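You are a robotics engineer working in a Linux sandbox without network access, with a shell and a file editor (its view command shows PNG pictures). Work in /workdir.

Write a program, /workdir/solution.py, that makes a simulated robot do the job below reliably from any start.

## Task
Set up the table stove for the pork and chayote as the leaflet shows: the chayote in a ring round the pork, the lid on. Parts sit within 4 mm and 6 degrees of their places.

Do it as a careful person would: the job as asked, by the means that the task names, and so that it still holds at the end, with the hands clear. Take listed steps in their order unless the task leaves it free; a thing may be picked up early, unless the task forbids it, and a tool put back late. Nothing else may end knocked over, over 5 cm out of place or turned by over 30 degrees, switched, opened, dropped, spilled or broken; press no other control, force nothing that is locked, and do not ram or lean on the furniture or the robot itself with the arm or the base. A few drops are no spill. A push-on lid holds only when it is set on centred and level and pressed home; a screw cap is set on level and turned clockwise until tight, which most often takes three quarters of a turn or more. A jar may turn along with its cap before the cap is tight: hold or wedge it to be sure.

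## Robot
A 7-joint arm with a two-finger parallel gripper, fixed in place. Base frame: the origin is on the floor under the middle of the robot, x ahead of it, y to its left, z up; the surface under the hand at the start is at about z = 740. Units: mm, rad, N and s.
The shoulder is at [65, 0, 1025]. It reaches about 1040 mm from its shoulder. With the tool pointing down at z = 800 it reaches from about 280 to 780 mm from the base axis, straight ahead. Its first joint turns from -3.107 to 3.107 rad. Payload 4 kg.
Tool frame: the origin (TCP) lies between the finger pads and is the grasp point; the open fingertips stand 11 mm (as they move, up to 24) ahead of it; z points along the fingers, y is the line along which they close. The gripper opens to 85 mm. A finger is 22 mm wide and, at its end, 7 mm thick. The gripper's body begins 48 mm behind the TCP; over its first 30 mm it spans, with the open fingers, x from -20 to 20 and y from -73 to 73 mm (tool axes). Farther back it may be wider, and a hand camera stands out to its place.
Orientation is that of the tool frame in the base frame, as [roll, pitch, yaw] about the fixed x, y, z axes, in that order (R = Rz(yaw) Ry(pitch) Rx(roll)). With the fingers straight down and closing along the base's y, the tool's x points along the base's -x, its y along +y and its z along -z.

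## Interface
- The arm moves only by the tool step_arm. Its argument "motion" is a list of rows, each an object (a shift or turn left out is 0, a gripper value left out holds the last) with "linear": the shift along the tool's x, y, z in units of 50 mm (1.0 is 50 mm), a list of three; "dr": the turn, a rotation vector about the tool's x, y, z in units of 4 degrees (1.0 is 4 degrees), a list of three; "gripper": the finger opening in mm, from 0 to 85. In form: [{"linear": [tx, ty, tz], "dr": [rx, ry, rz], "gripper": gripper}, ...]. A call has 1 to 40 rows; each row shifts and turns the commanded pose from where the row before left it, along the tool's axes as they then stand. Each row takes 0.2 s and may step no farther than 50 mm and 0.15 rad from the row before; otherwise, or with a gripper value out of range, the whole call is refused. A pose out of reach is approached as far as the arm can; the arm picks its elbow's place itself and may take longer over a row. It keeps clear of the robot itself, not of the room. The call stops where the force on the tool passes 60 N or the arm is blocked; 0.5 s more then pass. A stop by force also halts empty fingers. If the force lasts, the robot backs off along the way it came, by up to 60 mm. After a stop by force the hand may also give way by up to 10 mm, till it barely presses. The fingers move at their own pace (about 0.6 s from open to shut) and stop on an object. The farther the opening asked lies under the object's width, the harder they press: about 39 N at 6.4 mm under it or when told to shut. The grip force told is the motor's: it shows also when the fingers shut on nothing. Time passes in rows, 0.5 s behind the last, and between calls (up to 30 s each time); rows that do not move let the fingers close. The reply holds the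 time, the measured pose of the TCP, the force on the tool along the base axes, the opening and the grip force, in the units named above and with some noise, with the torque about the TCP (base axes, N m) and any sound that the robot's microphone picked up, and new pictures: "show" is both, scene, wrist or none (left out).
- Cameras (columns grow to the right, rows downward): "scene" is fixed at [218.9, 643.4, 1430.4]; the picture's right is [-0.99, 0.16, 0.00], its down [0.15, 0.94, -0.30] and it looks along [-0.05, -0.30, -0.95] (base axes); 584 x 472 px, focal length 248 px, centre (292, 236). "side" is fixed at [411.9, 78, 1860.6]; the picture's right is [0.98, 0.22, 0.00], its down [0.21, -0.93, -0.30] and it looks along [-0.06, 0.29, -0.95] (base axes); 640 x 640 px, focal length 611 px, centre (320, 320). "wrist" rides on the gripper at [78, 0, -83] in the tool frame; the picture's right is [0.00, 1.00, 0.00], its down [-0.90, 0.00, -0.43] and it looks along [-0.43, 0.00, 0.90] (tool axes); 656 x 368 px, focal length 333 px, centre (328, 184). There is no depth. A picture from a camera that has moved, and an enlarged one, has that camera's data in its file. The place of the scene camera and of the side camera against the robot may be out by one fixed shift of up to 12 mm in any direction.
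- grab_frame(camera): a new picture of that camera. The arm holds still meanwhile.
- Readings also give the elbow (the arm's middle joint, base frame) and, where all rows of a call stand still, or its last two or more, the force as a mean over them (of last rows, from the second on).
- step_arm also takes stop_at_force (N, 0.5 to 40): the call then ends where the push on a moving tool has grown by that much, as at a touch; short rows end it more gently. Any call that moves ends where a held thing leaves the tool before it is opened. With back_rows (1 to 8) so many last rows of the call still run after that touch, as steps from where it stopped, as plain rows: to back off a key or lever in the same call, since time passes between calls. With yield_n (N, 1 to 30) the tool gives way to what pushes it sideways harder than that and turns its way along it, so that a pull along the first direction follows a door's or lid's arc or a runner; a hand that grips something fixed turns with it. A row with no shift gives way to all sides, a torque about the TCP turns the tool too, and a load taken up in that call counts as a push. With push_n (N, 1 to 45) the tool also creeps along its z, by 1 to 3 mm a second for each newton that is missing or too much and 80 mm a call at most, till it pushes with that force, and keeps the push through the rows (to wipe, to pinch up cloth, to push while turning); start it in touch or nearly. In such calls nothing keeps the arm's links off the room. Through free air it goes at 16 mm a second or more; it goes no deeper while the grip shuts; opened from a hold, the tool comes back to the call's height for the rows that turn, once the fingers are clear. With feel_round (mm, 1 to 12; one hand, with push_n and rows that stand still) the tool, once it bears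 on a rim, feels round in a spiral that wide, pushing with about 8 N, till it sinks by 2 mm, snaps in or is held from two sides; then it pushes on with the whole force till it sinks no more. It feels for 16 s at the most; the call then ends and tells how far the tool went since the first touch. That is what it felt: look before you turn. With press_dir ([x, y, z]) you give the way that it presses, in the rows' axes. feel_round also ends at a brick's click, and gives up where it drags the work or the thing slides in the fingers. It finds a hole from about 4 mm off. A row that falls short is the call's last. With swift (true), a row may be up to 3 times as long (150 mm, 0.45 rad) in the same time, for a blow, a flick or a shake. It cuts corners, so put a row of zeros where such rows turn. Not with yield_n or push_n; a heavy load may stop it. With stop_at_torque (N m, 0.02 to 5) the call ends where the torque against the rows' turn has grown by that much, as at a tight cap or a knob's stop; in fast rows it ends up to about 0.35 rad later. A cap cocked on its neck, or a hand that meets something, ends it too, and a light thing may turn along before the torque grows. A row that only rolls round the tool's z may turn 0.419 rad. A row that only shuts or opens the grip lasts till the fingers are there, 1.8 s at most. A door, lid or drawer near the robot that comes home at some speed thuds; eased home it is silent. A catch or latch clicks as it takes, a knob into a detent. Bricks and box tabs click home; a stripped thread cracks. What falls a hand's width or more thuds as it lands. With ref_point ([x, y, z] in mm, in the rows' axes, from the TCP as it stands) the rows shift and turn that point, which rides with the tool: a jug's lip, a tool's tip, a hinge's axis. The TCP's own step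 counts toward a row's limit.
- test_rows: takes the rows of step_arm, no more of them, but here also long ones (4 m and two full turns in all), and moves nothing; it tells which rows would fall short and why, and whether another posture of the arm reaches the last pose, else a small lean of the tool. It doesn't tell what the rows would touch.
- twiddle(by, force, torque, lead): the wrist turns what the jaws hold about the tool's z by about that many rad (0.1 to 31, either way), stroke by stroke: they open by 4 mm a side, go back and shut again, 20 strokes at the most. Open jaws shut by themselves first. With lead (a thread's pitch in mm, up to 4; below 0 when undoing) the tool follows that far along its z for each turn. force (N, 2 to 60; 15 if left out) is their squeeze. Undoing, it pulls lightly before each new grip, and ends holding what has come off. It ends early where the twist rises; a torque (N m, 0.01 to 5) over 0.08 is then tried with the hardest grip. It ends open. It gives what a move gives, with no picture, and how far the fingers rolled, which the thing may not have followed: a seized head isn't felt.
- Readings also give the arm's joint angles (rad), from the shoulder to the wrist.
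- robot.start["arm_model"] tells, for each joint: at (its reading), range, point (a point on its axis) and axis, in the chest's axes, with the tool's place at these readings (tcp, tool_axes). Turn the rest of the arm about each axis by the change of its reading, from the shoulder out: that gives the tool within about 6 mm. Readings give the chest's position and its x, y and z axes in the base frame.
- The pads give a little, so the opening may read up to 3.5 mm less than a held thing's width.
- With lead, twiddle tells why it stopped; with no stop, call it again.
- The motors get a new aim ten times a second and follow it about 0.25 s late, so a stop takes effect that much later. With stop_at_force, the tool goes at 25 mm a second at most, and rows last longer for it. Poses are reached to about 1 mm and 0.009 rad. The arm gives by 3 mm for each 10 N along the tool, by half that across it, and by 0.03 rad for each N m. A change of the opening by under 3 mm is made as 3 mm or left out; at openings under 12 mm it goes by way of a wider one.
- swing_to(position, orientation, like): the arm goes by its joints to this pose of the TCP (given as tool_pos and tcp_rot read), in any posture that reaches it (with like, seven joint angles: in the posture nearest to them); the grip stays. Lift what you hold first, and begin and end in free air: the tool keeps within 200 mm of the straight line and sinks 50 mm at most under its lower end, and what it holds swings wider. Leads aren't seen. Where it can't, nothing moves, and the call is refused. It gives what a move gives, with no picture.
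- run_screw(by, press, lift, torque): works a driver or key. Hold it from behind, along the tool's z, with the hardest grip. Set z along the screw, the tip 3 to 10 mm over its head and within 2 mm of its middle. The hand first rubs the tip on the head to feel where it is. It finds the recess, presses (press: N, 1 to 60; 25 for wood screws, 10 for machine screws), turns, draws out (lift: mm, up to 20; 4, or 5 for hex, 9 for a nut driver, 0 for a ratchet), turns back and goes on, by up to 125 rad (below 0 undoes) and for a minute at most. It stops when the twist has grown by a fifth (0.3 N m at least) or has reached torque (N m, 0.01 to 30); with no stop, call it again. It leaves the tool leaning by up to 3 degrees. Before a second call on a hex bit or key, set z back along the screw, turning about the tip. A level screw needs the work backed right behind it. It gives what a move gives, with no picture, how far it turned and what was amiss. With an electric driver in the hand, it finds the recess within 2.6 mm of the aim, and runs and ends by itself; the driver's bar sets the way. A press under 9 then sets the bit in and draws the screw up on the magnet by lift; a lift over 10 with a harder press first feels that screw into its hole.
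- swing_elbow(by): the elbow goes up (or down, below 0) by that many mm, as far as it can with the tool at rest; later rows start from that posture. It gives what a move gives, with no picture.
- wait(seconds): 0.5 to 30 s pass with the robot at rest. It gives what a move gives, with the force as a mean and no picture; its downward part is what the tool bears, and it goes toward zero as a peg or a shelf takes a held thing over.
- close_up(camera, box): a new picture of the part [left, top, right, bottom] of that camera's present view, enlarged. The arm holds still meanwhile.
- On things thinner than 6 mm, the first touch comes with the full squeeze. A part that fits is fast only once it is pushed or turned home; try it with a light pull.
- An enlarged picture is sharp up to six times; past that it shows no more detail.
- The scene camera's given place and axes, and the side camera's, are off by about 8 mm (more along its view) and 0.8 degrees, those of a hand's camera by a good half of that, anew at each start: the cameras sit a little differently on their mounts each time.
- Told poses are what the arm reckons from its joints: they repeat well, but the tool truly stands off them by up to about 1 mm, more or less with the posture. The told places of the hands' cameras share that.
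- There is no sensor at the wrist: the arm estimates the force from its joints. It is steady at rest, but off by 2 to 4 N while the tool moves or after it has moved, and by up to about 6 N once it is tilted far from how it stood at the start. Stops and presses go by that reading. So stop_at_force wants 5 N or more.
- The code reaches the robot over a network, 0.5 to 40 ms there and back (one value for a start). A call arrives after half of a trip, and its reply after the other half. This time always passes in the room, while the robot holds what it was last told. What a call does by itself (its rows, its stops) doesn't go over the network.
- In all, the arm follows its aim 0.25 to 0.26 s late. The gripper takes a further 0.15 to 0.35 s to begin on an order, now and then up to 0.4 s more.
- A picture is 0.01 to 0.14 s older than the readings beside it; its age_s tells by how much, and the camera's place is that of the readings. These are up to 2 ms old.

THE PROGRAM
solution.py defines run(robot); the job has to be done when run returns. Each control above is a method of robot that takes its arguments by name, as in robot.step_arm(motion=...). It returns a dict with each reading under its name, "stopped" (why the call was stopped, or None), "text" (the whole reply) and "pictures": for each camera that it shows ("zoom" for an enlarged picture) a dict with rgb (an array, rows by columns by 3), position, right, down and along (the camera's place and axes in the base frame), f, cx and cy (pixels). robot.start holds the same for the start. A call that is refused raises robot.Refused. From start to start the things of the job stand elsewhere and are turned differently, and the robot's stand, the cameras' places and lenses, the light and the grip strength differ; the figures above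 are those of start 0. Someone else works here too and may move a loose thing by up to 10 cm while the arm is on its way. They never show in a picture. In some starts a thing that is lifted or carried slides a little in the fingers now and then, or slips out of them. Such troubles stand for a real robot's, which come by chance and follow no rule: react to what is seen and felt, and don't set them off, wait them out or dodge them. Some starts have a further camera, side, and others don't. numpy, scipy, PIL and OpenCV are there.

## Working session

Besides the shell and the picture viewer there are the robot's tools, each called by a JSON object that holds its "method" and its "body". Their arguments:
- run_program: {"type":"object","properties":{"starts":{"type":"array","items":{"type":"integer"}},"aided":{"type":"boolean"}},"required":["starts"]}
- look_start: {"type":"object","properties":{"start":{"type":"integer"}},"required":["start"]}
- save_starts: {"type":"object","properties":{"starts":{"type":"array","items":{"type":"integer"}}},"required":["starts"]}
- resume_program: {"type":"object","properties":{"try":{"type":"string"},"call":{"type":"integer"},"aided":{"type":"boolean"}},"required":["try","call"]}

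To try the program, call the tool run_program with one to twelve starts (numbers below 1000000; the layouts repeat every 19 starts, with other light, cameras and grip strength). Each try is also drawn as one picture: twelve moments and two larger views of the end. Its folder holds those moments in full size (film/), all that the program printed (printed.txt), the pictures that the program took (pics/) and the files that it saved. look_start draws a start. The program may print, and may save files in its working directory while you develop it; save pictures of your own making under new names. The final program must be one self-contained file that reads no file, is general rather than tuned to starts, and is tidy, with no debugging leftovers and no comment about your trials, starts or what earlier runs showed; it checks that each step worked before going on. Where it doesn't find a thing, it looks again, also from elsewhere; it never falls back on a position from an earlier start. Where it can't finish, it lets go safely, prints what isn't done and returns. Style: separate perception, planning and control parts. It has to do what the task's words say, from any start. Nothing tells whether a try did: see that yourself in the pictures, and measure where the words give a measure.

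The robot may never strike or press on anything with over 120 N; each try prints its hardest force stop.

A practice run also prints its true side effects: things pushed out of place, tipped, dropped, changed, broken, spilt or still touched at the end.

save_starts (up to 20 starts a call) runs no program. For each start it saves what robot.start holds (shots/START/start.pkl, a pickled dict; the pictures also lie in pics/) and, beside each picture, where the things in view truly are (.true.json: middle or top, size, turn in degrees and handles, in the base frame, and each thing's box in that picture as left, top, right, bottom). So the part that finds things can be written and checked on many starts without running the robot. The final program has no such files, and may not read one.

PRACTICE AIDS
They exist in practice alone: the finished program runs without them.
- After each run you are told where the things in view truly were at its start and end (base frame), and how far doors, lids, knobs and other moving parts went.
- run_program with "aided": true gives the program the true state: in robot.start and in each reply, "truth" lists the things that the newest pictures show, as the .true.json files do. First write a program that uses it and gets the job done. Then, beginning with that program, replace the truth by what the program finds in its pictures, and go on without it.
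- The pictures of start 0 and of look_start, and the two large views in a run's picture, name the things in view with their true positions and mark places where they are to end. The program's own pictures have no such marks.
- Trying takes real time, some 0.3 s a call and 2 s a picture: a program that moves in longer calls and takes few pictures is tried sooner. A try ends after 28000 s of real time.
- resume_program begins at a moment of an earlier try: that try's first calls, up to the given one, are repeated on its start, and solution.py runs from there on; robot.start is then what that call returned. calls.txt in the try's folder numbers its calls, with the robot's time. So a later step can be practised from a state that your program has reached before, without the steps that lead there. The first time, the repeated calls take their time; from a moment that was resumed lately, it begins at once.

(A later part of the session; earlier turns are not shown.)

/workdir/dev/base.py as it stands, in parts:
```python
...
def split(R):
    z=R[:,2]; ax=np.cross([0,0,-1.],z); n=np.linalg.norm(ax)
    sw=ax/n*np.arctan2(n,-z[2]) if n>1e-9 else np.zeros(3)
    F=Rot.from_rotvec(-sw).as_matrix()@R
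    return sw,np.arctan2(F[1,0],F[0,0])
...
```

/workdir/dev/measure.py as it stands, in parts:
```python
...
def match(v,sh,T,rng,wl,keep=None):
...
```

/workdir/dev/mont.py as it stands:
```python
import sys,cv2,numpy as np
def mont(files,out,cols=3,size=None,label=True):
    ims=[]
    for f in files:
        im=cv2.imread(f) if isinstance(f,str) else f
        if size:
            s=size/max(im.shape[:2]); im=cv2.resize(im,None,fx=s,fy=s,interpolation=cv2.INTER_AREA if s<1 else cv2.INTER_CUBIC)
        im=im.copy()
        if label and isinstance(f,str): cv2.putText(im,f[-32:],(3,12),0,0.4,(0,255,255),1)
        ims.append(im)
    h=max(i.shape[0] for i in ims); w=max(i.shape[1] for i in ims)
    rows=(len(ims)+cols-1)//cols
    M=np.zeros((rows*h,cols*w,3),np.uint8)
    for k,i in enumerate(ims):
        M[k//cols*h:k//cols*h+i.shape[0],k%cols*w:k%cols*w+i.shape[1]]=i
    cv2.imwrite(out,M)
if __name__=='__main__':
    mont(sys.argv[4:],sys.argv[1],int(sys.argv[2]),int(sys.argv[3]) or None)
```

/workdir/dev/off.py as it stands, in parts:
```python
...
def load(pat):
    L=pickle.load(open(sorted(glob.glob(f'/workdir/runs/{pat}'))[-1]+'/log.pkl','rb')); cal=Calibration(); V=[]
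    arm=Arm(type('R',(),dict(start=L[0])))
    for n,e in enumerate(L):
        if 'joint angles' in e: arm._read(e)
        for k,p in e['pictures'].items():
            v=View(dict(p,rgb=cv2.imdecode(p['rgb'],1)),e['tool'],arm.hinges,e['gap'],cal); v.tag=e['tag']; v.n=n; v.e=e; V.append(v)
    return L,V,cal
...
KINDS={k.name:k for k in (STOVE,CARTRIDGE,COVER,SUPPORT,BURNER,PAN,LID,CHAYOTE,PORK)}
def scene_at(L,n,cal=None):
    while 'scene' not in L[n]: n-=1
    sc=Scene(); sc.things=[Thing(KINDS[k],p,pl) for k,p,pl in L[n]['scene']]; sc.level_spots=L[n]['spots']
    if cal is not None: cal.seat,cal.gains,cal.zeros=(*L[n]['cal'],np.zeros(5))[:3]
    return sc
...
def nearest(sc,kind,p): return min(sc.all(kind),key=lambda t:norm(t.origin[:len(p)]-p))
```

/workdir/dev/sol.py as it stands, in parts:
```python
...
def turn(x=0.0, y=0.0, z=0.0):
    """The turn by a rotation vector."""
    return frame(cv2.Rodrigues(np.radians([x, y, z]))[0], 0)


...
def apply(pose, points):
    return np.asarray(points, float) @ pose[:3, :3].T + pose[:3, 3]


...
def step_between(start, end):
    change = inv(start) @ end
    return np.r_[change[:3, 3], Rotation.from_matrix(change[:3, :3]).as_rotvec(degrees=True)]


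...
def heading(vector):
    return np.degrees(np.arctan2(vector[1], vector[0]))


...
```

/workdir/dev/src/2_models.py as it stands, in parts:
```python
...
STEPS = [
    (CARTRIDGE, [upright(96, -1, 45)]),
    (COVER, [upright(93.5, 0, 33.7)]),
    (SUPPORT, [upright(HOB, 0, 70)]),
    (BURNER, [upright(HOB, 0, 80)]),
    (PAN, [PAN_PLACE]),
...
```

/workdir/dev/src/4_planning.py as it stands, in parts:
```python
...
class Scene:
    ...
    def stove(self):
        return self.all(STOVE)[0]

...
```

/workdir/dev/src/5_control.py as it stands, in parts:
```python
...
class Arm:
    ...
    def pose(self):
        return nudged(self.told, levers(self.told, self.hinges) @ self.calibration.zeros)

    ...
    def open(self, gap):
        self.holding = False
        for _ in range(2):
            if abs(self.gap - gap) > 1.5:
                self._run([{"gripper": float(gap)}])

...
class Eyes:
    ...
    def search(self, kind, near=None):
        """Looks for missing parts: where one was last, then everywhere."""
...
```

```bash
cd /workdir/dev && cat > bias2.py <<'E'
import sys,re
from off import *
R=[]
for d in sorted(sum([glob.glob('/workdir/runs/%s*'%a) for a in sys.argv[1:]],[])):
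    L=pickle.load(open(d+'/log.pkl','rb')); T=open(d+'/dev.txt').read().splitlines()
    for l in T:
        m=re.match(r'#(\d+)',l)
        if not m: continue
        n=int(m[1])
        if 'TRANSFER' in l: kind=KINDS[l.split('TRANSFER ')[1].split(' cost')[0]]
        if ' close ' in l: nc=n; gap=L[n]['finger_gap']; gf=L[n]['gripper_force']
        if 'glance' in l: gl=np.array(re.search(r'\[(.*)\]',l)[1].split(),float); ng=n
        if 'set_down' in l: ns=n
        if '=> misfit' in l:
            e=np.array(re.search(r'\[(.*?)\]',l)[1].split(),float)
            sc=scene_at(L,ng); t=nearest(sc,kind,L[ng]['tool'][:3,3]); hold=inv(t.pose)@L[ng]['tool']
            k=n
            while 'scene' not in L[k]: k+=1
            s2=scene_at(L,k); put=L[ns]['tool']@inv(hold); t2=nearest(s2,kind,put[:3,3])
            g=min((s2.stove.pose@p for p in dict(STEPS)[kind]),key=lambda p:norm(p[:3,3]-t2.origin))
            R.append(dict(d=d[-7:],kind=kind.name,e=e,yaw=step_between(g,t2.pose)[5],lean=step_between(g,put),hold=hold,gl=gl,gap=gap,gf=gf,n=ns))
pickle.dump(R,open('bias2.pkl','wb'))
E
python bias2.py 018 019; python - <<'E'
from off import *
R=pickle.load(open('bias2.pkl','rb'))
for r in R:
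    if r['kind']=='pan':
        a=heading(r['hold'][:3,3]); print(r['d'],'az %.0f'%(a+90),'err(radial to grasp,tang)',apply(turn(z=-a),r['e'])[:2],'yaw %.1f'%r['yaw'],'glance',apply(turn(z=-a),r['gl'][:3]),apply(turn(z=-a),r['gl'][3:]),'toolz',apply(turn(z=-a),r['hold'][:3,2]*57),'nominal put',apply(turn(z=-a),r['lean'][:3]),r['gap'],r['gf'])
C=[r for r in R if r['kind'].startswith('chay')]
for r in sorted(C,key=lambda r:(round(r['hold'][0,0]),round(r['lean'][3]/3))):
    print(r['d'],'e',r['e'][:2],'%.1f'%r['yaw'],'put',r['lean'],'toolz',r['hold'][:3,2]*57,'flip',round(r['hold'][0,0]),'gl',r['gl'],r['gap'],r['gf'])
E
```

```text
start14 az 27 err(radial to grasp,tang) [-1.3  1. ] yaw -0.7 glance [-0.3  0.4  1. ] [ 0.1  1.7 -0.3] toolz [ -8.4  -0.  -56.4] nominal put [-0.  -0.3  0.3] 2.9 35.9
start34 az 46 err(radial to grasp,tang) [-2.1 -1.2] yaw 0.1 glance [0.3 3.2 0.4] [ 1.6  0.8 -0.7] toolz [ -8.    0.1 -56.4] nominal put [-0.  -1.8  1. ] 3.2 21.4
start35 az 27 err(radial to grasp,tang) [-0.1  1.6] yaw -0.7 glance [-2.2  2.5 -6.9] [ 2.5  1.  -0.5] toolz [ -8.5  -0.1 -56.4] nominal put [ 2.4 -2.3  8.7] 2.8 38.3
_start5 az 28 err(radial to grasp,tang) [ 0.3 -0.4] yaw 0.2 glance [ 2.1 -0.2  0.6] [0.3 0.9 0.6] toolz [ -8.7   0.7 -56.3] nominal put [-0.6 -0.   0.4] 2.8 24.6
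start38 az 27 err(radial to grasp,tang) [-0.3 -0.8] yaw -0.0 glance [1.3 2.5 1.7] [ 1.1  0.9 -0.1] toolz [ -8.4   0.1 -56.4] nominal put [-1.  -1.7 -0.6] 2.8 34.4
start41 az 27 err(radial to grasp,tang) [-1.8 -0.1] yaw -0.0 glance [ 1.  -0.4  1. ] [-0.5  0.7 -0.3] toolz [ -8.1   0.1 -56.4] nominal put [-2.  -0.3  1.1] 3.1 19.9
start42 az 27 err(radial to grasp,tang) [-1.2  0.6] yaw -0.3 glance [0.6 0.8 1.6] [ 0.3  0.8 -0.2] toolz [ -8.4   0.3 -56.4] nominal put [-0.3 -0.4  0. ] 2.7 23.6
start44 az 27 err(radial to grasp,tang) [-1.8  0.9] yaw -0.3 glance [0.6 2.1 2.3] [ 0.9  1.1 -0.4] toolz [ -8.4  -0.1 -56.4] nominal put [-0.4 -0.5 -1.7] 2.9 31.5
start47 az 27 err(radial to grasp,tang) [-0.7  1.9] yaw -0.2 glance [-0.   2.6 -4.8] [ 1.8  0.5 -0.4] toolz [ -8.1  -0.2 -56.4] nominal put [ 1.1 -1.1  4.1] 2.9 24.1
start49 az 46 err(radial to grasp,tang) [-1.3 -0.7] yaw -0.4 glance [1.3 2.1 1.2] [ 1.6  1.  -0.9] toolz [ -8.3   0.2 -56.4] nominal put [-0.2 -1.6  0.1] 2.8 40.5
start50 az 28 err(radial to grasp,tang) [-0.7 -0.2] yaw 0.2 glance [-0.1 -0.6  1.7] [-0.2  1.4  0.2] toolz [ -8.1   0.4 -56.4] nominal put [ 0.4 -0.6  0.4] 2.9 31.0
start51 az 27 err(radial to grasp,tang) [-0.1  2.7] yaw -1.2 glance [1.3 1.5 2.5] [ 0.5  1.4 -0.4] toolz [ -8.4  -0.1 -56.4] nominal put [-1.1 -0.5 -0.7] 2.8 26.4
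start51 az 27 err(radial to grasp,tang) [-1.5 -2.2] yaw 0.0 glance [0.2 0.9 0.8] [ 0.5  1.2 -0.1] toolz [ -8.6   0.1 -56.3] nominal put [-0.4 -1.2  1.5] 2.8 26.8
start51 az 26 err(radial to grasp,tang) [-0.   1.3] yaw -0.4 glance [-0.  -1.   1.7] [-1.3  1.7 -0.1] toolz [ -8.3   0.3 -56.4] nominal put [0.2 1.2 2.8] 2.8 27.2
start55 az 27 err(radial to grasp,tang) [-1.3 -1.2] yaw 0.3 glance [ 1.4 -0.1  2. ] [0.7 1.1 0.2] toolz [ -8.2   0.1 -56.4] nominal put [-0.9 -2.1 -0.3] 3.2 21.8
start56 az 27 err(radial to grasp,tang) [-1.1  1.6] yaw -0.3 glance [2.2 0.7 1.3] [ 0.4  1.  -0.2] toolz [ -8.3   0.2 -56.4] nominal put [-1.8  0.5  0. ] 2.9 33.2
start14 e [-0.2  1.9] -3.1 put [ -1.3   2.9   3.6 -12.1   0.1  -0.1] toolz [ -0.4  -5.1 -56.8] flip -1 gl [ 0.3  0.4 -1.2  0.1 -0.6 -1. ] 25.2 14.5
start14 e [-0.2  2. ] -2.1 put [-0.2  2.7  2.6 -8.7  0.2 -0.4] toolz [ -7.6  -4.4 -56.3] flip -1 gl [-0.6  0.4  0.1  0.4  0.2 -2.2] 24.5 14.8
start35 e [0.6 2.5] -2.7 put [-0.1  1.9  2.5 -8.9 -0.  -0.5] toolz [ -0.4  -5.2 -56.8] flip -1 gl [-0.3  0.5  0.2  0.  -0.9 -2. ] 25.6 11.4
start35 e [1.  1.7] -1.4 put [ 0.2  2.6  3.  -9.  -0.  -0.1] toolz [ -0.4  -4.8 -56.8] flip -1 gl [ 0.3  0.3  0.1 -0.4 -0.8 -1.4] 25.2 9.7
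start38 e [-0.8  2.7] -0.3 put [-0.2  1.5  3.9 -9.   0.2  0.2] toolz [ -7.5  -4.4 -56.3] flip -1 gl [-0.6  0.7 -0.7 -1.  -0.  -1.3] 24.4 13.8
start42 e [-0.2  1. ] -0.3 put [-0.2  2.   2.5 -9.3  0.1 -0.4] toolz [  7.   -0.4 -56.6] flip -1 gl [ 0.4 -0.  -0.4 -0.1 -0.9 -1.3] 25.2 10.8
start42 e [-0.7  2.7] -2.3 put [ 0.4  2.9  2.2 -9.1 -0.4  0. ] toolz [  6.6  -5.5 -56.3] flip -1 gl [ 0.  -0.7 -0.1 -0.1 -0.9 -0.7] 25.5 9.7
start44 e [-1.   2.2] -0.5 put [-0.6  2.5  2.8 -8.6  0.  -0.1] toolz [  0.    0.2 -57. ] flip -1 gl [-0.1  0.5 -0.3  0.1 -0.5 -1.2] 24.4 16.2
start47 e [-1.3  3.5] -1.7 put [-1.6  3.4  4.7 -9.  -0.3 -0.1] toolz [ -0.1  -5.  -56.8] flip -1 gl [ 1.4 -0.  -2.  -0.9 -0.2 -0.4] 24.8 9.7
start47 e [0.5 2.5] -1.7 put [ 0.2  3.3  2.8 -8.6 -0.3  0.1] toolz [ -0.4  -4.8 -56.8] flip -1 gl [ 0.2  0.3 -0.5 -0.6 -0.4 -2. ] 24.8 9.1
start47 e [0.3 1.4] 0.5 put [ 1.1  2.6  2.9 -8.7 -0.1 -0.1] toolz [  0.1   0.3 -57. ] flip -1 gl [-0.3  0.  -0.5  0.1 -0.4 -0.9] 24.4 7.8
start47 e [-0.7  2.1] -1.3 put [ 0.9  2.8  2.7 -8.8  0.  -0.2] toolz [  0.2  -0.3 -57. ] flip -1 gl [-0.2 -0.4 -0.1 -0.2 -0.5 -0.9] 24.8 9.3
start51 e [0.2 3.9] -1.5 put [ 0.4  2.1  3.5 -9.3  0.1 -0.5] toolz [ 14.4  -0.7 -55.1] flip -1 gl [ 0.2  0.6 -0.7  0.7  0.2  0.6] 24.8 7.8
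start56 e [-1.   0.6] -2.3 put [-0.6  1.8  3.  -9.2 -0.2  0.1] toolz [  6.6  -5.5 -56.3] flip -1 gl [ 0.4  0.8 -0.8 -0.4 -0.7 -1.2] 25.3 10.7
start56 e [-1.2  1.1] -2.5 put [ 0.1  2.   2.5 -8.9 -0.  -0.4] toolz [ 14.6  -5.7 -54.8] flip -1 gl [ 0.8 -0.5 -0.   0.2 -0.7 -1.1] 26.9 14.1
start34 e [-0.6  1. ] -1.2 put [-0.7  0.7  1.7 -6.3 -0.2 -0.1] toolz [ -0.2  -5.2 -56.8] flip -1 gl [-0.3  0.2  0.1 -0.3 -1.  -1.2] 24.8 8.1
start35 e [0.4 1.6] -1.5 put [-0.8  3.1  1.9 -6.1  0.   0.1] toolz [ -0.6  -4.6 -56.8] flip -1 gl [ 0.1 -0.4 -0.3 -0.4 -0.5 -1.2] 24.0 10.7
start35 e [0.4 0.5] -2.6 put [ 1.2  3.   4.2 -5.8  0.  -0.7] toolz [ -0.5  -5.  -56.8] flip -1 gl [-0.3 -0.4 -0.8 -2.7 -0.1  0.2] 24.4 9.4
start35 e [-0.9  2.8] -1.9 put [-0.4  1.6  1.6 -6.1  0.3 -0.4] toolz [ -0.6  -4.9 -56.8] flip -1 gl [-0.2 -0.1 -0.3  0.1 -0.4 -1.1] 24.4 10.3
_start5 e [-0.9  2.2] -0.9 put [-0.8  1.3  2.5 -5.9  0.4 -0.3] toolz [ -0.5  -4.5 -56.8] flip -1 gl [-0.1  0.7 -0.8 -0.1 -0.6 -0.9] 24.4 12.3
_start5 e [-0.8  1.5] -0.9 put [-0.5  0.6  1.6 -5.7  0.   0.3] toolz [ -0.1  -4.6 -56.8] flip -1 gl [ 0.1  0.7 -0.7 -0.7 -0.6 -1.3] 24.4 14.1
_start5 e [-0.4  1.4] -1.0 put [ 0.8  1.3  2.4 -6.1 -0.2 -0.1] toolz [  0.2  -5.1 -56.8] flip -1 gl [-0.2 -0.1 -0.7 -0.2 -0.5 -1.2] 24.4 13.7
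start38 e [0.2 2.7] -0.5 put [-1.2  1.   2.7 -5.8  0.2  0.2] toolz [ -0.6  -5.  -56.8] flip -1 gl [ 1.1  1.  -0.8 -1.  -0.6  0.1] 24.0 11.3
start38 e [0.4 1.7] -2.8 put [-0.9  2.   2.  -6.1  0.1 -0.3] toolz [ -0.   -5.3 -56.8] flip -1 gl [ 0.7 -0.4 -1.  -0.4 -0.2 -0.7] 24.4 14.7
start38 e [0.2 2.7] 0.1 put [-0.2  2.3  1.7 -6.  -0.1  0.1] toolz [ -0.5  -4.9 -56.8] flip -1 gl [-0.   0.1  0.3  0.4 -0.6 -1.3] 24.4 13.9
start38 e [1.1 1.1] -0.3 put [-0.2  1.5  1.9 -6.   0.1 -0.2] toolz [ -0.1  -5.  -56.8] flip -1 gl [ 0.2 -0.1 -0.3 -0.3 -0.6 -1.4] 24.4 11.7
start38 e [-0.5  2.1] -0.1 put [-0.8  2.6  1.9 -5.9 -0.2  0. ] toolz [  6.8  -5.4 -56.3] flip -1 gl [ 1.  -0.3 -0.9 -0.6 -0.6 -1.3] 24.8 13.5
start41 e [-0.9  1.4] -0.6 put [-1.2  1.1  2.3 -5.9  0.4 -0.1] toolz [ -0.4  -4.9 -56.8] flip -1 gl [-0.1  0.5 -0.8 -0.4 -0.7 -0.4] 24.8 7.0
start41 e [-0.2  2.8] -1.1 put [-1.2  1.8  1.5 -5.7  0.  -0.2] toolz [ -0.   -4.9 -56.8] flip -1 gl [ 1.1  0.1 -0.5 -0.3 -0.5 -1.1] 24.8 7.8
start41 e [0.5 2.1] -0.8 put [-0.6  1.   2.1 -5.9  0.3  0. ] toolz [  0.1  -5.  -56.8] flip -1 gl [ 0.3  0.3 -0.7 -0.4 -0.7 -1.5] 24.8 8.9
start41 e [-0.6  2.8] -1.5 put [-0.6  2.4  1.7 -5.9 -0.1 -0. ] toolz [ -0.   -4.9 -56.8] flip -1 gl [-0.3  0.2 -0.4 -0.6 -0.6 -0.7] 24.8 7.2
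start41 e [-0.5  2.1] -1.0 put [-0.9  2.2  2.6 -6.  -0.1 -0. ] toolz [  0.   -5.2 -56.8] flip -1 gl [ 0.1  0.3 -0.9 -0.6 -0.6 -1.2] 24.8 8.2
start42 e [ 0.2 -0.2] -3.1 put [-0.9  1.3  3.2 -6.2  0.3 -0.6] toolz [ -0.6  -5.  -56.8] flip -1 gl [-0.3 -0.3 -0.2 -2.1 -0.4  0.2] 24.8 12.0
start42 e [0.9 1.4] -0.8 put [-0.3  1.7  1.9 -6.   0.2 -0.3] toolz [ -0.4  -5.  -56.8] flip -1 gl [ 0.7  0.1 -0.2 -0.3 -0.6 -1.2] 24.8 10.5
start42 e [-0.   1.3] -0.3 put [-0.3  1.2  1.7 -5.9  0.3 -0. ] toolz [  6.   -5.4 -56.4] flip -1 gl [ 0.8 -0.2 -0.5 -0.2 -0.6 -0.8] 25.2 10.7
start42 e [0.9 2.1] -1.0 put [ 1.2  2.5  2.2 -5.9 -0.2 -0.1] toolz [ -0.4  -5.  -56.8] flip -1 gl [ 0.5 -0.2 -0.4 -0.4 -0.5 -1.1] 24.8 10.7
start44 e [-0.1  1.6] -1.1 put [-0.9  1.9  1.4 -6.1  0.  -0.1] toolz [ -0.3  -5.  -56.8] flip -1 gl [ 1.  -0.1 -0.3  0.3 -0.2 -1.1] 24.4 16.1
start47 e [0.4 1.9] -1.1 put [-0.2  2.3  2.2 -5.7 -0.  -0.2] toolz [ -0.2  -5.  -56.8] flip -1 gl [ 0.1  0.4  0.2 -0.9 -0.9 -1.2] 24.8 9.0
start49 e [-0.8  0.2] -0.8 put [-1.8  0.2  1.7 -6.   0.1 -0.2] toolz [ -6.9  -4.3 -56.4] flip -1 gl [-0.2  1.4  0.2  0.2 -0.  -2.1] 24.4 12.7
start50 e [-0.8  1.9] -1.3 put [ 0.2  2.5  3.3 -6.   0.5  0.1] toolz [ -0.2  -4.9 -56.8] flip -1 gl [ 0.6 -0.2 -2.1 -0.7 -0.5 -1. ] 24.3 13.1
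start50 e [-0.1  1.5] 0.3 put [-0.1  0.5  1.6 -6.4 -0.   0.1] toolz [ -0.1  -5.2 -56.8] flip -1 gl [ 0.5  0.9 -0.1 -0.  -0.7 -1.1] 24.3 10.4
start50 e [-0.5  1.7] -0.8 put [-0.3  0.7  1.5 -5.8 -0.2 -0.3] toolz [ -0.5  -5.1 -56.8] flip -1 gl [-0.4  1.1  0.5 -0.2 -0.8 -1.4] 24.9 13.0
start51 e [0.3 1.5] -4.1 put [-1.4  1.   2.7 -6.  -0.1 -0.1] toolz [ -0.2  -4.9 -56.8] flip -1 gl [ 1.2  1.3 -0.4 -0.3 -0.6 -1.5] 24.4 9.3
start51 e [1.6 1.5] -1.4 put [ 0.8  2.2  2.4 -6.1 -0.   0. ] toolz [ -0.6  -4.9 -56.8] flip -1 gl [ 0.6  0.3 -0.5 -0.8 -0.7 -1.6] 24.0 8.1
start51 e [0.4 1.5] -1.5 put [ 0.3  1.2  2.1 -5.9  0.1 -0.5] toolz [ -0.4  -5.3 -56.8] flip -1 gl [ 0.6  0.2 -0.3 -0.2 -0.5 -1.2] 24.4 9.7
start51 e [0.4 1.7] -1.1 put [ 0.1 -0.4  2.2 -5.7  0.3 -0.1] toolz [ -0.5  -5.  -56.8] flip -1 gl [ 0.7  1.1 -0.3 -0.1 -0.5 -1.6] 24.4 10.5
start51 e [-0.7  2.6] -2.0 put [-0.1  1.7  2.  -6.  -0.  -0.1] toolz [ -0.1  -4.7 -56.8] flip -1 gl [-0.1  0.4 -0.1 -0.5 -0.6 -1.7] 24.4 8.8
start51 e [-1.3  1.6] -1.9 put [-0.1  1.2  2.5 -5.8 -0.  -0.3] toolz [ -0.7  -5.  -56.8] flip -1 gl [-0.4  0.3 -0.3 -0.3 -0.4 -1.8] 24.4 9.3
start55 e [-0.2  1.3] -1.1 put [-0.8 -0.4  2.3 -5.7 -0.1  0.2] toolz [ -0.5  -4.8 -56.8] flip -1 gl [ 0.1  0.7 -0.5 -0.4 -0.6 -0.8] 24.4 9.5
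start55 e [0.4 2.2] -1.2 put [-0.3  1.1  1.9 -5.6  0.1 -0. ] toolz [ -0.3  -5.1 -56.8] flip -1 gl [ 0.3  0.1 -0.1  0.2 -0.6 -1.2] 24.9 8.7
start55 e [-1.1  2. ] -1.6 put [-1.3  1.6  1.8 -6.4  0.2  0.5] toolz [ -0.2  -5.2 -56.8] flip -1 gl [-0.  -0.3  0.3 -0.1 -0.6 -1. ] 24.9 9.3
start55 e [0.4 1.9] -1.5 put [ 0.8  2.1  2.  -6.   0.1  0. ] toolz [ -0.5  -5.5 -56.7] flip -1 gl [ 0.1 -0.4 -0.2  0.  -0.7 -1.6] 24.9 9.4
start56 e [-0.7  1.6] -1.1 put [-1.7  2.1  2.6 -5.8  0.3 -0. ] toolz [ -0.4  -5.4 -56.7] flip -1 gl [-0.1  0.1 -1.  -0.8 -0.5 -0.9] 24.3 10.9
start56 e [-0.6  2.3] -0.8 put [-0.4  1.2  1.7 -5.9 -0.  -0.1] toolz [  6.6  -5.4 -56.4] flip -1 gl [ 0.4 -0.7 -0.6 -0.3 -0.7 -0.7] 25.3 11.3
start35 e [-0.5  2. ] -1.4 put [-0.6 -0.3  1.2 -3.2 -0.3 -0.2] toolz [ -0.3  -5.  -56.8] flip -1 gl [-0.2  0.5 -0.9 -0.1 -0.5 -1. ] 24.0 12.0
start35 e [-0.   2.1] 0.1 put [ 0.   0.6  1.  -2.9 -0.   0. ] toolz [ -0.3  -5.  -56.8] flip -1 gl [ 0.2  0.7  0.1 -0.3 -0.4 -1.6] 24.0 11.5
_start5 e [0.1 2. ] 0.1 put [-0.2 -0.2  2.3 -3.2 -0.2 -0.1] toolz [ -0.8  -4.6 -56.8] flip -1 gl [ 1.   0.5 -1.4 -0.7 -0.3 -1.4] 24.4 10.8
_start5 e [0.4 2. ] -0.8 put [-0.2  1.4  2.5 -2.5 -0.1 -0.2] toolz [  0.2  -5.4 -56.7] flip -1 gl [ 0.3  0.6 -1.4 -0.5 -0.2 -1.1] 23.9 12.1
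start38 e [0.2 1.1] -0.3 put [-0.1  1.5  1.1 -3.1  0.1 -0.1] toolz [  6.7  -5.6 -56.3] flip -1 gl [ 0.6  0.3 -0.5 -0.4 -0.5 -1.5] 25.2 13.0
start41 e [-0.6  0.4] 0.3 put [-0.8 -0.5  2.1 -3.1 -0.2  0.2] toolz [ -0.3  -5.  -56.8] flip -1 gl [ 0.9  0.6 -1.2 -0.8 -0.5 -0.3] 24.8 7.4
start47 e [-0.4  1.4] -0.7 put [ 0.8  1.3  1.5 -3.2 -0.1 -0.4] toolz [ -0.7  -5.1 -56.8] flip -1 gl [-0.3 -0.7 -0.5 -0.4 -0.4 -1.3] 24.8 9.0
start56 e [-0.5  0.1] 0.2 put [  0.8   2.3   2.7 -11.   -0.   -0.1] toolz [ -0.3  14.7 -55.1] flip 0 gl [-0.   0.7  0.2  1.9  0.7  1.7] 34.4 10.6
start56 e [-0.9  0.1] 0.3 put [ 0.6  1.2  0.2 -2.9  0.2  0. ] toolz [ -0.2   7.2 -56.5] flip 0 gl [-0.5  0.2 -0.1  0.6  0.   0.7] 33.9 10.7
start14 e [0.4 0.4] 0.8 put [-1.5 -0.3  0.8 -0.2 -0.1 -0.5] toolz [  0.3 -14.8 -55.1] flip 0 gl [-0.   0.4 -0.1  0.3  0.6  0.2] 32.8 13.1
start14 e [0.8 0.9] 2.9 put [ 1.2  1.3  1.8  0.5  4.  -0.2] toolz [ -0.   0. -57.] flip 0 gl [-0.3  0.6 -0.3  0.7 -0.1  0.5] 32.4 10.5
start14 e [0.3 0.6] 1.1 put [ 0.2 -0.1  0.8 -0.9 -0.  -0.4] toolz [  0.2  -0.  -57. ] flip 0 gl [ 0.3 -0.  -0.9  1.3  0.2  0.5] 32.4 10.4
start14 e [0.3 0.1] 0.4 put [ 0.5  0.7  0.2 -0.9  0.1 -0.2] toolz [ -0.2  -0.  -57. ] flip 0 gl [ 0.1  0.2 -0.4  1.6  0.2  0.3] 32.4 14.4
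start34 e [ 1.  -0.5] 0.5 put [ 0.5 -0.8  0.1  0.3 -0.2  0.1] toolz [  0.3   0.1 -57. ] flip 0 gl [ 0.1  0.1 -0.3 -0.4  1.6  1. ] 34.7 7.6
start34 e [0.8 0.7] 0.1 put [ 1.4  0.5  0.4  0.1 -0.1  0.2] toolz [ -0.4   0.1 -57. ] flip 0 gl [ 0.3  0.1 -0.4  0.4  0.3 -0. ] 33.3 9.2
start34 e [-0.6 -0.7] 0.5 put [-0.9 -0.2 -0.4  0.1 -0.3  0.2] toolz [ -0.1  -0.1 -57. ] flip 0 gl [ 0.3 -0.2  0.1  0.6  0.5 -0. ] 33.3 7.7
start38 e [0.5 0.5] 1.1 put [ 0.8 -0.7  0.7  0.1 -0.  -0.1] toolz [  0.3 -14.9 -55. ] flip 0 gl [-0.1  0.4 -0.9 -0.2  1.2  0.8] 33.2 10.9
start38 e [ 1.1 -1.7] 0.5 put [ 1.7 -2.   2.8  0.6  4.   0. ] toolz [  0.4  -6.9 -56.6] flip 0 gl [-0.3  1.2 -1.4 -1.3  1.3 -0.8] 32.4 10.9
start38 e [-0.1  0.4] -0.1 put [ 0.6  0.4  0.7 -0.3 -0.3 -0. ] toolz [  0.2  -0.1 -57. ] flip 0 gl [-0.1 -0.2  0.   0.4  0.8  0.8] 32.8 10.4
start42 e [ 1.4 -0.2] -0.4 put [ 0.3 -0.3  0.9  0.1 -0.  -0.2] toolz [ -0.2   0.2 -57. ] flip 0 gl [-0.2  0.7 -1.  -0.5  1.8  0.1] 34.7 10.4
start42 e [0.1 1.1] 0.5 put [-0.7 -0.1  0.6 -0.1  0.1 -0.1] toolz [  0.   -0.2 -57. ] flip 0 gl [0.6 0.1 0.  0.1 0.2 0.1] 32.6 9.1
start44 e [ 0.3 -1.5] -1.3 put [-0.2 -1.7  0.1 -0.   0.1 -0.4] toolz [ -0.2   0.2 -57. ] flip 0 gl [-0.5  1.1 -0.3 -0.9  2.3 -1.1] 34.8 16.0
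start44 e [0.4 0.2] -0.5 put [ 1.4 -1.3  0.8  0.2  0.1 -0.3] toolz [ -0.2   0.1 -57. ] flip 0 gl [ 0.   0.2 -0.5  0.6  0.6  0.4] 32.8 12.3
start44 e [1.  0.6] 0.3 put [ 1.6  0.6  0.7 -0.2 -0.2 -0.5] toolz [ -0.2  -0.3 -57. ] flip 0 gl [ 0.2 -0.  -0.1  0.7  0.6  0. ] 32.8 13.7
start44 e [ 0.1 -0.3] 0.6 put [ 0.5 -0.2 -0.1 -0.1  0.  -0.4] toolz [ -0.1  -0.1 -57. ] flip 0 gl [ 0.6  0.1 -0.1  0.8  0.9  0.3] 32.8 14.3
start47 e [-0.6 -0. ] 0.4 put [-0.8 -0.8  0.6  0.1  0.1 -0.2] toolz [ -0.1   0.  -57. ] flip 0 gl [ 0.2 -0.4 -0.1  0.5  0.6  0.4] 33.1 7.6
start49 e [ 0.6 -1. ] 1.0 put [ 1.1  0.   1.4 -0.4  3.9 -0.3] toolz [  0.1   0.  -57. ] flip 0 gl [-0.2  0.1  0.1  0.7  0.6 -0. ] 32.9 12.1
start49 e [0.4 0.2] -0.2 put [ 0.6  0.8 -0.5 -0.3 -0.1 -0.6] toolz [ -0.   -0.2 -57. ] flip 0 gl [-0.3 -0.5  0.1  1.2  0.7  2. ] 33.1 15.8
start49 e [-0.4  0.8] 0.7 put [-0.1  1.2  1.1  0.  -0.3 -0. ] toolz [  0.2  -0.3 -57. ] flip 0 gl [-0.   0.6  0.3  0.8  0.2  0. ] 32.4 13.9
start51 e [ 0.5 -0.6] -0.5 put [-0.3 -0.5  0.9 -0.2  0.3 -0.1] toolz [  0.1  -6.9 -56.6] flip 0 gl [-0.2  0.9 -1.  -0.3  1.9  0. ] 33.5 7.3
start55 e [-0.2 -0.9] 0.8 put [ 0.5  0.7  0.6 -0.1 -0.1 -0.1] toolz [ -0.    0.1 -57. ] flip 0 gl [-0.3  0.   0.1  0.6  0.6 -0.1] 33.1 9.2
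start56 e [0.6 0.1] 0.7 put [-0.5 -0.8  1.7 -0.  -0.1 -0.5] toolz [ -0.1   0.1 -57. ] flip 0 gl [ 0.7  0.3 -1.1 -0.7  1.   1.1] 32.3 7.1
start34 e [-0.5 -0.8] -0.4 put [-0.8 -0.2  3.9  5.2 -8.   0.2] toolz [  0.8 -40.3 -40.3] flip 0 gl [-0.2 -0.5  0.5  1.5  0.2 -0.6] 29.1 6.7
start14 e [-0.8  3.7] -3.0 put [ -1.3   3.6   2.9 -12.2   0.4  -0.4] toolz [ -0.2  -5.  -56.8] flip 1 gl [-0.6 -0.8  0.2 -0.9 -0.1  2.9] 25.2 14.4
start14 e [1.1 2.2] -3.1 put [ 0.2  0.5  2.2 -9.1  0.8 -0.7] toolz [  6.6  -5.3 -56.4] flip 1 gl [-1.  -0.2 -0.8 -0.2 -1.3  2.9] 25.6 14.8
start14 e [0.4 1.7] -1.6 put [ 1.   1.3  3.1 -9.3  0.1 -0.6] toolz [  6.9  -0.3 -56.6] flip 1 gl [-0.8  0.6 -1.  -0.8 -0.9  2. ] 24.5 13.0
start34 e [-0.8  0.7] -0.0 put [ 0.8  1.9  2.6 -9.1  0.3 -0. ] toolz [ -0.    0.1 -57. ] flip 1 gl [ 0.   0.3  0.2 -0.7  0.   1.3] 24.8 9.3
_start5 e [0.7 1.7] -0.1 put [ 0.8  2.3  2.6 -8.9  0.2 -0.2] toolz [ -0.4  -0.  -57. ] flip 1 gl [-0.6  0.2 -1.3 -1.1  0.   2.3] 23.9 11.8
start41 e [-0.4  1.5] -0.6 put [ 0.7  1.7  2.7 -9.  -0.1 -0.1] toolz [ -0.3   0.3 -57. ] flip 1 gl [-0.2  0.5 -0.  -0.8  0.3  1. ] 24.5 6.9
start42 e [1.2 0.9] 0.0 put [ 0.5  0.1  2.8 -9.   0.1  0.1] toolz [ -0.1   0.1 -57. ] flip 1 gl [ 0.1  1.4 -0.  -1.1 -0.4  2. ] 24.5 10.1
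start47 e [0.8 3.4] -2.2 put [-0.2  1.1  2.9 -9.  -0.4 -0.3] toolz [ -0.4  -4.5 -56.8] flip 1 gl [-0.2  0.6 -0.  -0.2 -0.8  1.7] 25.6 8.5
start49 e [-0.3  2.2] -2.6 put [-0.9  0.4  1.7 -9.   0.1  0.1] toolz [ -0.4  -5.  -56.8] flip 1 gl [-0.1  0.8  1.3 -1.  -0.5  3.5] 25.5 16.2
start49 e [-0.   0.4] -1.2 put [-0.3  0.7  2.4 -9.   0.1  0.2] toolz [ -0.5  -5.  -56.8] flip 1 gl [-0.7  0.2  0.9 -0.6 -0.1  2.8] 25.5 13.3
start50 e [-0.  2.] -1.5 put [ 0.3  0.5  2.6 -8.9  0.2  0.1] toolz [ -0.2   0.1 -57. ] flip 1 gl [-0.1  1.9  0.3 -0.5 -0.   1.3] 23.9 9.2
start55 e [0.7 2.7] -0.7 put [ 1.2  0.9  3.8 -8.9 -0.2  0. ] toolz [  0.    0.2 -57. ] flip 1 gl [ 0.   0.7 -0.5 -1.5 -0.4  0.5] 24.4 8.2
start56 e [0.6 2.9] -0.4 put [-1.1  3.8  2.3 -8.8 -0.1 -0. ] toolz [ -0.4  -4.9 -56.8] flip 1 gl [ 0.3 -0.1  0.3 -0.6 -0.3  1.9] 25.6 10.5
start34 e [-0.6  1. ] -0.9 put [-0.3  0.7  2.6 -6.1 -0.4  0. ] toolz [ -0.5  -4.8 -56.8] flip 1 gl [-0.3  0.1  0.1 -0.4  0.1  1.5] 24.8 8.0
start34 e [0.3 1.6] -0.3 put [-0.   2.   1.9 -6.3  0.3  0.3] toolz [ -0.5  -5.1 -56.8] flip 1 gl [-0.1  0.3  0.1 -0.4 -0.7  2. ] 24.8 8.0
start35 e [1.1 1.2] -1.4 put [-0.4  1.1  2.  -6.1 -0.  -0.2] toolz [ -0.7  -4.9 -56.8] flip 1 gl [-0.4  0.6 -0.8 -0.7 -0.5  2.5] 24.4 10.5
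start35 e [0.2 1.7] -2.5 put [-1.5  0.1  3.4 -6.2 -0.1 -0.1] toolz [ -0.3  -4.9 -56.8] flip 1 gl [ 0.6  0.6 -0.7 -1.5  0.3  0.3] 24.4 10.1
start35 e [0.  1.4] -2.5 put [-0.9  0.4  2.5 -6.3  0.1 -0.5] toolz [ -0.5  -5.1 -56.8] flip 1 gl [ 1.  -0.  -0.5 -1.1 -0.9  2.7] 24.0 11.8
_start5 e [0.5 2.3] -0.5 put [ 0.4  1.5  2.  -6.2 -0.1  0.1] toolz [ -0.8  -5.5 -56.7] flip 1 gl [-0.   0.7 -0.  -1.2  0.2  2.2] 24.4 10.9
_start5 e [-0.  2.] -1.3 put [ 0.4  2.2  1.6 -6.1  0.1 -0.1] toolz [ -0.2  -5.3 -56.7] flip 1 gl [-0.6 -0.2 -0.5 -1.1 -0.5  2.9] 24.4 13.5
start38 e [-0.2  3.3] -0.1 put [-0.1  1.6  2.  -6.2  0.2  0.4] toolz [ -0.   -5.1 -56.8] flip 1 gl [-0.5 -0.1 -0.  -0.9  0.1  1.8] 24.4 11.4
start38 e [-0.2  1.6] -0.8 put [ 0.6  2.1  2.4 -6.2 -0.1  0.2] toolz [ -0.5  -4.7 -56.8] flip 1 gl [-0.4 -0.7 -0.5 -0.7 -0.6  2.4] 24.4 13.9
start41 e [0.8 1.9] -0.3 put [ 0.9  0.8  2.  -6.  -0.2  0.1] toolz [ -0.6  -4.9 -56.8] flip 1 gl [-0.   0.7  0.1 -0.4 -0.5  1.6] 24.8 7.0
start41 e [1.5 2.8] -0.8 put [ 1.   1.9  1.9 -6.3 -0.   0.1] toolz [ -0.6  -5.1 -56.8] flip 1 gl [ 0.3  0.3  0.1 -0.4 -0.7  1.7] 24.8 7.0
start41 e [0.3 0.6] -1.5 put [ 0.9  0.1  2.3 -6.1  0.1 -0.3] toolz [ -0.6  -5.1 -56.8] flip 1 gl [-0.2  0.4 -0.3 -0.5 -0.4  1.8] 24.8 8.8
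start41 e [-0.6  2.5] -1.3 put [-1.   1.3  2.4 -6.2  1.3  0.1] toolz [  6.6  -5.6 -56.3] flip 1 gl [-0.   1.  -0.6 -0.3 -1.5  1.4] 25.1 9.2
start44 e [0.3 1.5] -0.7 put [-0.9  2.1  0.6 -5.8 -0.1  0.1] toolz [ -0.4  -4.8 -56.8] flip 1 gl [-0.2  0.6  1.3 -0.7 -0.3  2. ] 24.4 17.9
start47 e [0.2 1.6] -1.7 put [-0.7  1.6  2.4 -5.8 -0.1 -0.4] toolz [ -0.6  -4.8 -56.8] flip 1 gl [-0.2 -0.4 -0.1 -0.2  0.1  2. ] 24.8 8.8
start47 e [0.4 2. ] 0.8 put [-0.6  0.5  1.5 -5.8  2.2 -0.2] toolz [  6.5  -5.5 -56.4] flip 1 gl [-0.6 -0.2 -0.  -0.1 -2.2  1.9] 25.6 11.4
start49 e [0.6 1.8] -0.8 put [ 1.1  1.2  1.9 -5.6  2.3 -0.5] toolz [  6.5  -5.6 -56.4] flip 1 gl [-0.7  0.1 -0.1 -0.6 -1.8  2.5] 26.0 12.9
start50 e [1.  0.8] 0.1 put [ 0.2  1.5  3.2 -5.9 -0.1 -0. ] toolz [ -0.4  -4.8 -56.8] flip 1 gl [ 0.3 -0.3 -0.6 -1.4 -0.5  1.7] 23.9 8.5
start50 e [-0.7  0.7] -0.9 put [-0.1  0.1  1.8 -6.3 -0.2  0.2] toolz [ -0.3  -5.1 -56.8] flip 1 gl [-0.6  0.5  0.1 -0.6 -0.5  1.8] 24.3 12.5
start50 e [-0.3  2.5] -2.7 put [ 0.4  2.4  2.1 -5.7  0.1 -0.2] toolz [ -0.8  -5.1 -56.8] flip 1 gl [-0.4 -0.1 -0.5 -0.7 -0.5  2.4] 24.3 9.6
start50 e [-0.1  2. ] -2.2 put [ 0.4  1.8  1.9 -6.   0.1  0.3] toolz [ -0.5  -5.  -56.8] flip 1 gl [-0.  -0.1 -0.3 -0.7  0.1  2.1] 24.3 9.6
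start50 e [0.  1.4] -0.5 put [ 0.4  1.5  2.  -6.1  0.1  0.4] toolz [ -0.2  -5.  -56.8] flip 1 gl [-0.4  0.1  0.1 -0.7 -0.7  2.7] 24.3 10.0
start51 e [0.5 2.7] -0.5 put [-0.3  1.6  1.8 -5.9 -0.  -0.1] toolz [ -0.1  -4.5 -56.8] flip 1 gl [-0.3  0.2 -0.  -0.6  0.2  2.1] 24.4 8.7
start51 e [0.5 1.4] 0.7 put [-0.2  0.2  2.7 -6.1 -0.1 -0.2] toolz [ -0.3  -4.9 -56.8] flip 1 gl [-0.   0.7 -0.5 -0.8 -0.6  2.5] 24.4 9.6
start51 e [0.1 1.2] -1.6 put [-0.9  0.4  1.7 -6.1  0.2 -0.2] toolz [ -0.5  -4.9 -56.8] flip 1 gl [-0.2  0.2  0.2 -0.5 -0.7  2. ] 24.4 11.0
start55 e [-0.1  1.5] -1.3 put [ 0.3  0.8  1.5 -6.  -0.   0.1] toolz [ -0.6  -4.9 -56.8] flip 1 gl [-0.2 -0.2  0.3  0.1 -0.7  1.8] 24.9 8.0
start55 e [0.4 2. ] -0.1 put [ 1.4  1.1  3.  -5.8 -0.   0.2] toolz [ -0.3  -4.9 -56.8] flip 1 gl [ 0.1  0.3 -0.3 -0.7  0.3  1.3] 24.4 8.0
start55 e [-0.3  2. ] -2.1 put [ 0.4  2.2  1.9 -6.3  0.3 -0.1] toolz [ -0.5  -5.  -56.8] flip 1 gl [-0.   0.9  0.3 -0.5 -0.6  1.9] 24.4 9.3
start56 e [0.2 1.4] -1.5 put [-1.3  0.6  2.  -6.3  0.3  0.2] toolz [ -0.5  -4.9 -56.8] flip 1 gl [ 0.2  0.4 -0.1 -0.4 -0.5  2.1] 24.3 10.0
start44 e [ 1.2 -0.1] 0.7 put [ 1.1 -0.9  5.1 -2.8  0.   0.1] toolz [ -0.3  -5.1 -56.8] flip 1 gl [-1.8  0.6 -4.2 -0.5  0.2 -0.1] 24.4 15.0
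start49 e [0.6 1. ] 1.4 put [ 1.6  1.9  0.7 -2.9  2.1 -0.3] toolz [  6.3  -6.  -56.3] flip 1 gl [-1.  -0.3  0.2 -0.8 -1.8  3.2] 24.8 12.5
```

```bash
cd /workdir/dev && cat ed.py; awk 'length>100 {print FILENAME":"FNR": "length}' src/*.py | wc -l;  awk 'length>100 {print FILENAME":"FNR": "$0}' src/*.py
```

```text
"""ed(file_no, old, new): exact unique replacement in src"""
import glob
def ed(n,old,new):
    f=glob.glob(f'/workdir/dev/src/{n}_*.py')[0] if isinstance(n,int) else '/workdir/dev/'+n
    s=open(f).read(); assert s.count(old)==1,(n,s.count(old),old[:70]); open(f,'w').write(s.replace(old,new))
def between(n,a,b,new):
    """replaces from the start of a up to the start of b"""
    f=glob.glob(f'/workdir/dev/src/{n}_*.py')[0] if isinstance(n,int) else '/workdir/dev/'+n
    s=open(f).read(); assert s.count(a)==1,(n,s.count(a),a); i=s.index(a); j=s.index(b,i+1) if b else len(s)
    open(f,'w').write(s[:i]+new+s[j:])
34
src/2_models.py:55:                 TEAL, paint, lookalikes=[upright(HOB, 0, 0, a) @ shift(-HOB) for a in (90, 180, 270)])
src/3_perception.py:47:     """What the readings do not tell: the camera's seat, the inner joints' zeros, the colour cast."""
src/3_perception.py:122:             self._blurred[blur] = cv2.GaussianBlur(cv2.cvtColor(balanced, cv2.COLOR_RGB2Lab), (0, 0), blur)
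src/3_perception.py:166:         merit = ((at > before) & (at >= after)) * np.sqrt(at) * np.exp(-0.5 * (offsets[2:-2] / window) ** 2)
src/3_perception.py:169:         found = offsets[2:-2][best[1]] + stride * np.clip((before[best] - after[best]) / (2 * bend), -1, 1)
src/3_perception.py:185:         return np.c_[own, np.radians(np.cross(self.points, own)), camera, camera @ self.view.camera_levers]
src/3_perception.py:189:         return self.lengths @ (self.trust * ramp(abs(self.misses(pose)), 1.5 * tolerance, 0.5 * tolerance))
src/3_perception.py:278:             self.weights.append(sample(view.unobstructed, pixels, cv2.BORDER_CONSTANT) * steepness ** 8)
src/3_perception.py:376:     guesses = thing.alternatives + [pose for pose in fresh if norm(pose[:2, 3] - thing.origin[:2]) < 40]
src/3_perception.py:389:     fits = [fit(thing.kind, guess, [view], reaches, others, (3, 3, 2, 3, 3, 6)) for guess, reaches in tries]
src/3_perception.py:390:     pose, share = max(fits, key=lambda found: found[1] - np.dot(apart(found[0], thing.pose), (0.015, 0.012)))
src/3_perception.py:403:     """A food's patches of colour in some close views, as maps of the distance from their borders."""
src/4_planning.py:126:         slope = [(x, 105 + 0.45 * z, min(z, 255)) for x in range(-270, 271, 12) for z in range(0, 520, 12)]
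src/4_planning.py:165:         pose = seat @ upright(0, 0, corner_dip, flip) @ DOWN @ turn(y=pitch) @ shift(z=-fingertip(width))
src/4_planning.py:177:         tips = upright(*middle, yaw) @ turn(x=roll) @ turn(z=flip) @ DOWN @ turn(y=pitch) @ shift(z=depth)
src/4_planning.py:183:         grasps += [Grasp(pose, width, width + spare, closing, cost + min(abs(pitch), 60) / 8 + k + tight)
src/4_planning.py:191:         seats = [(abs(y - 12) / 8 + abs(roll) / 10, shift(y=y) @ turn(y=roll) @ upright(0, 0, -2.5, 90))
src/4_planning.py:197:         return rigid_grasps([(0, turn(z=a) @ shift(53, 0, 18)) for a in range(45, 360, 90)], 5.8, (28,))
src/4_planning.py:211:         return food_grasps(kind, (-1, 0, -2), [(0, -4.2, -5), (0.2, -4.2, 0), (5, 91.3, 0)], (2.5, -1))
src/4_planning.py:248:     hand = np.vstack([fingers(round(gap)).corners for gap in (grasp.width, grasp.opening)] + [PALM.corners])
src/4_planning.py:253:     cost += sum(8 * ramp(apart(grasp.pose, failed.pose)[1], 50, 0) for failed in thing.failed_grasps)
src/4_planning.py:290:             options += [(cost + extra + leaning_cost(goal @ grasp.pose), grasp, goal) for extra, goal in goals]
src/4_planning.py:305:                 best = Plan(thing, grasp, goals, thing.pose @ grasp.pose, put, takings[grasp][1], cost)
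src/5_control.py:30:         self.told = frame(Rotation.from_euler("xyz", reply["tcp_rot"]).as_matrix(), reply["tool_pos"])
src/5_control.py:155:     TURNED_VIEWS = ((-25, 10, 150), (0, 22, 90), (12, 0, 0), (-25, 0, 0), (0, -22, -90), (-25, -10, -150))
src/5_control.py:193:         """Three views, each from nearer the robot or from steeper above where something hides it."""
src/5_control.py:199:             return sum(t.kind.body.hides(apply(inv(t.pose), spots), apply(inv(t.pose), eye), 0).sum()
src/5_control.py:202:         slants = [min(((beyond, left), (beyond - 15, left), (beyond - 25, left / 2), (beyond + 15, left),
src/5_control.py:240:         views, stove = self.views(apply(pose, (-20, 0, 70)), self.TURNED_VIEWS), Thing(STOVE, pose, True)
src/5_control.py:307:         pose, share = fit(base.kind, base.pose, views, (5, 3) + NEAR, self.scene.others(base), SLIDE)
src/5_control.py:309:         return share > 0.7 * base.kind.fair_fit and max(distance, 1.6 * angle) < self._slack(base) + 1
src/5_control.py:439:             overshoot = 2 if thing.kind is PAN else 7       # the pan would tip rather than push back
src/6_job.py:59:         if thing and np.less(misfit(thing, self._goal(place)), aim if place.goes < GOES else LIMIT).all():
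src/6_job.py:89:         return all(self._occupant(place) is not thing for place in self.places if place.kind is thing.kind)
```

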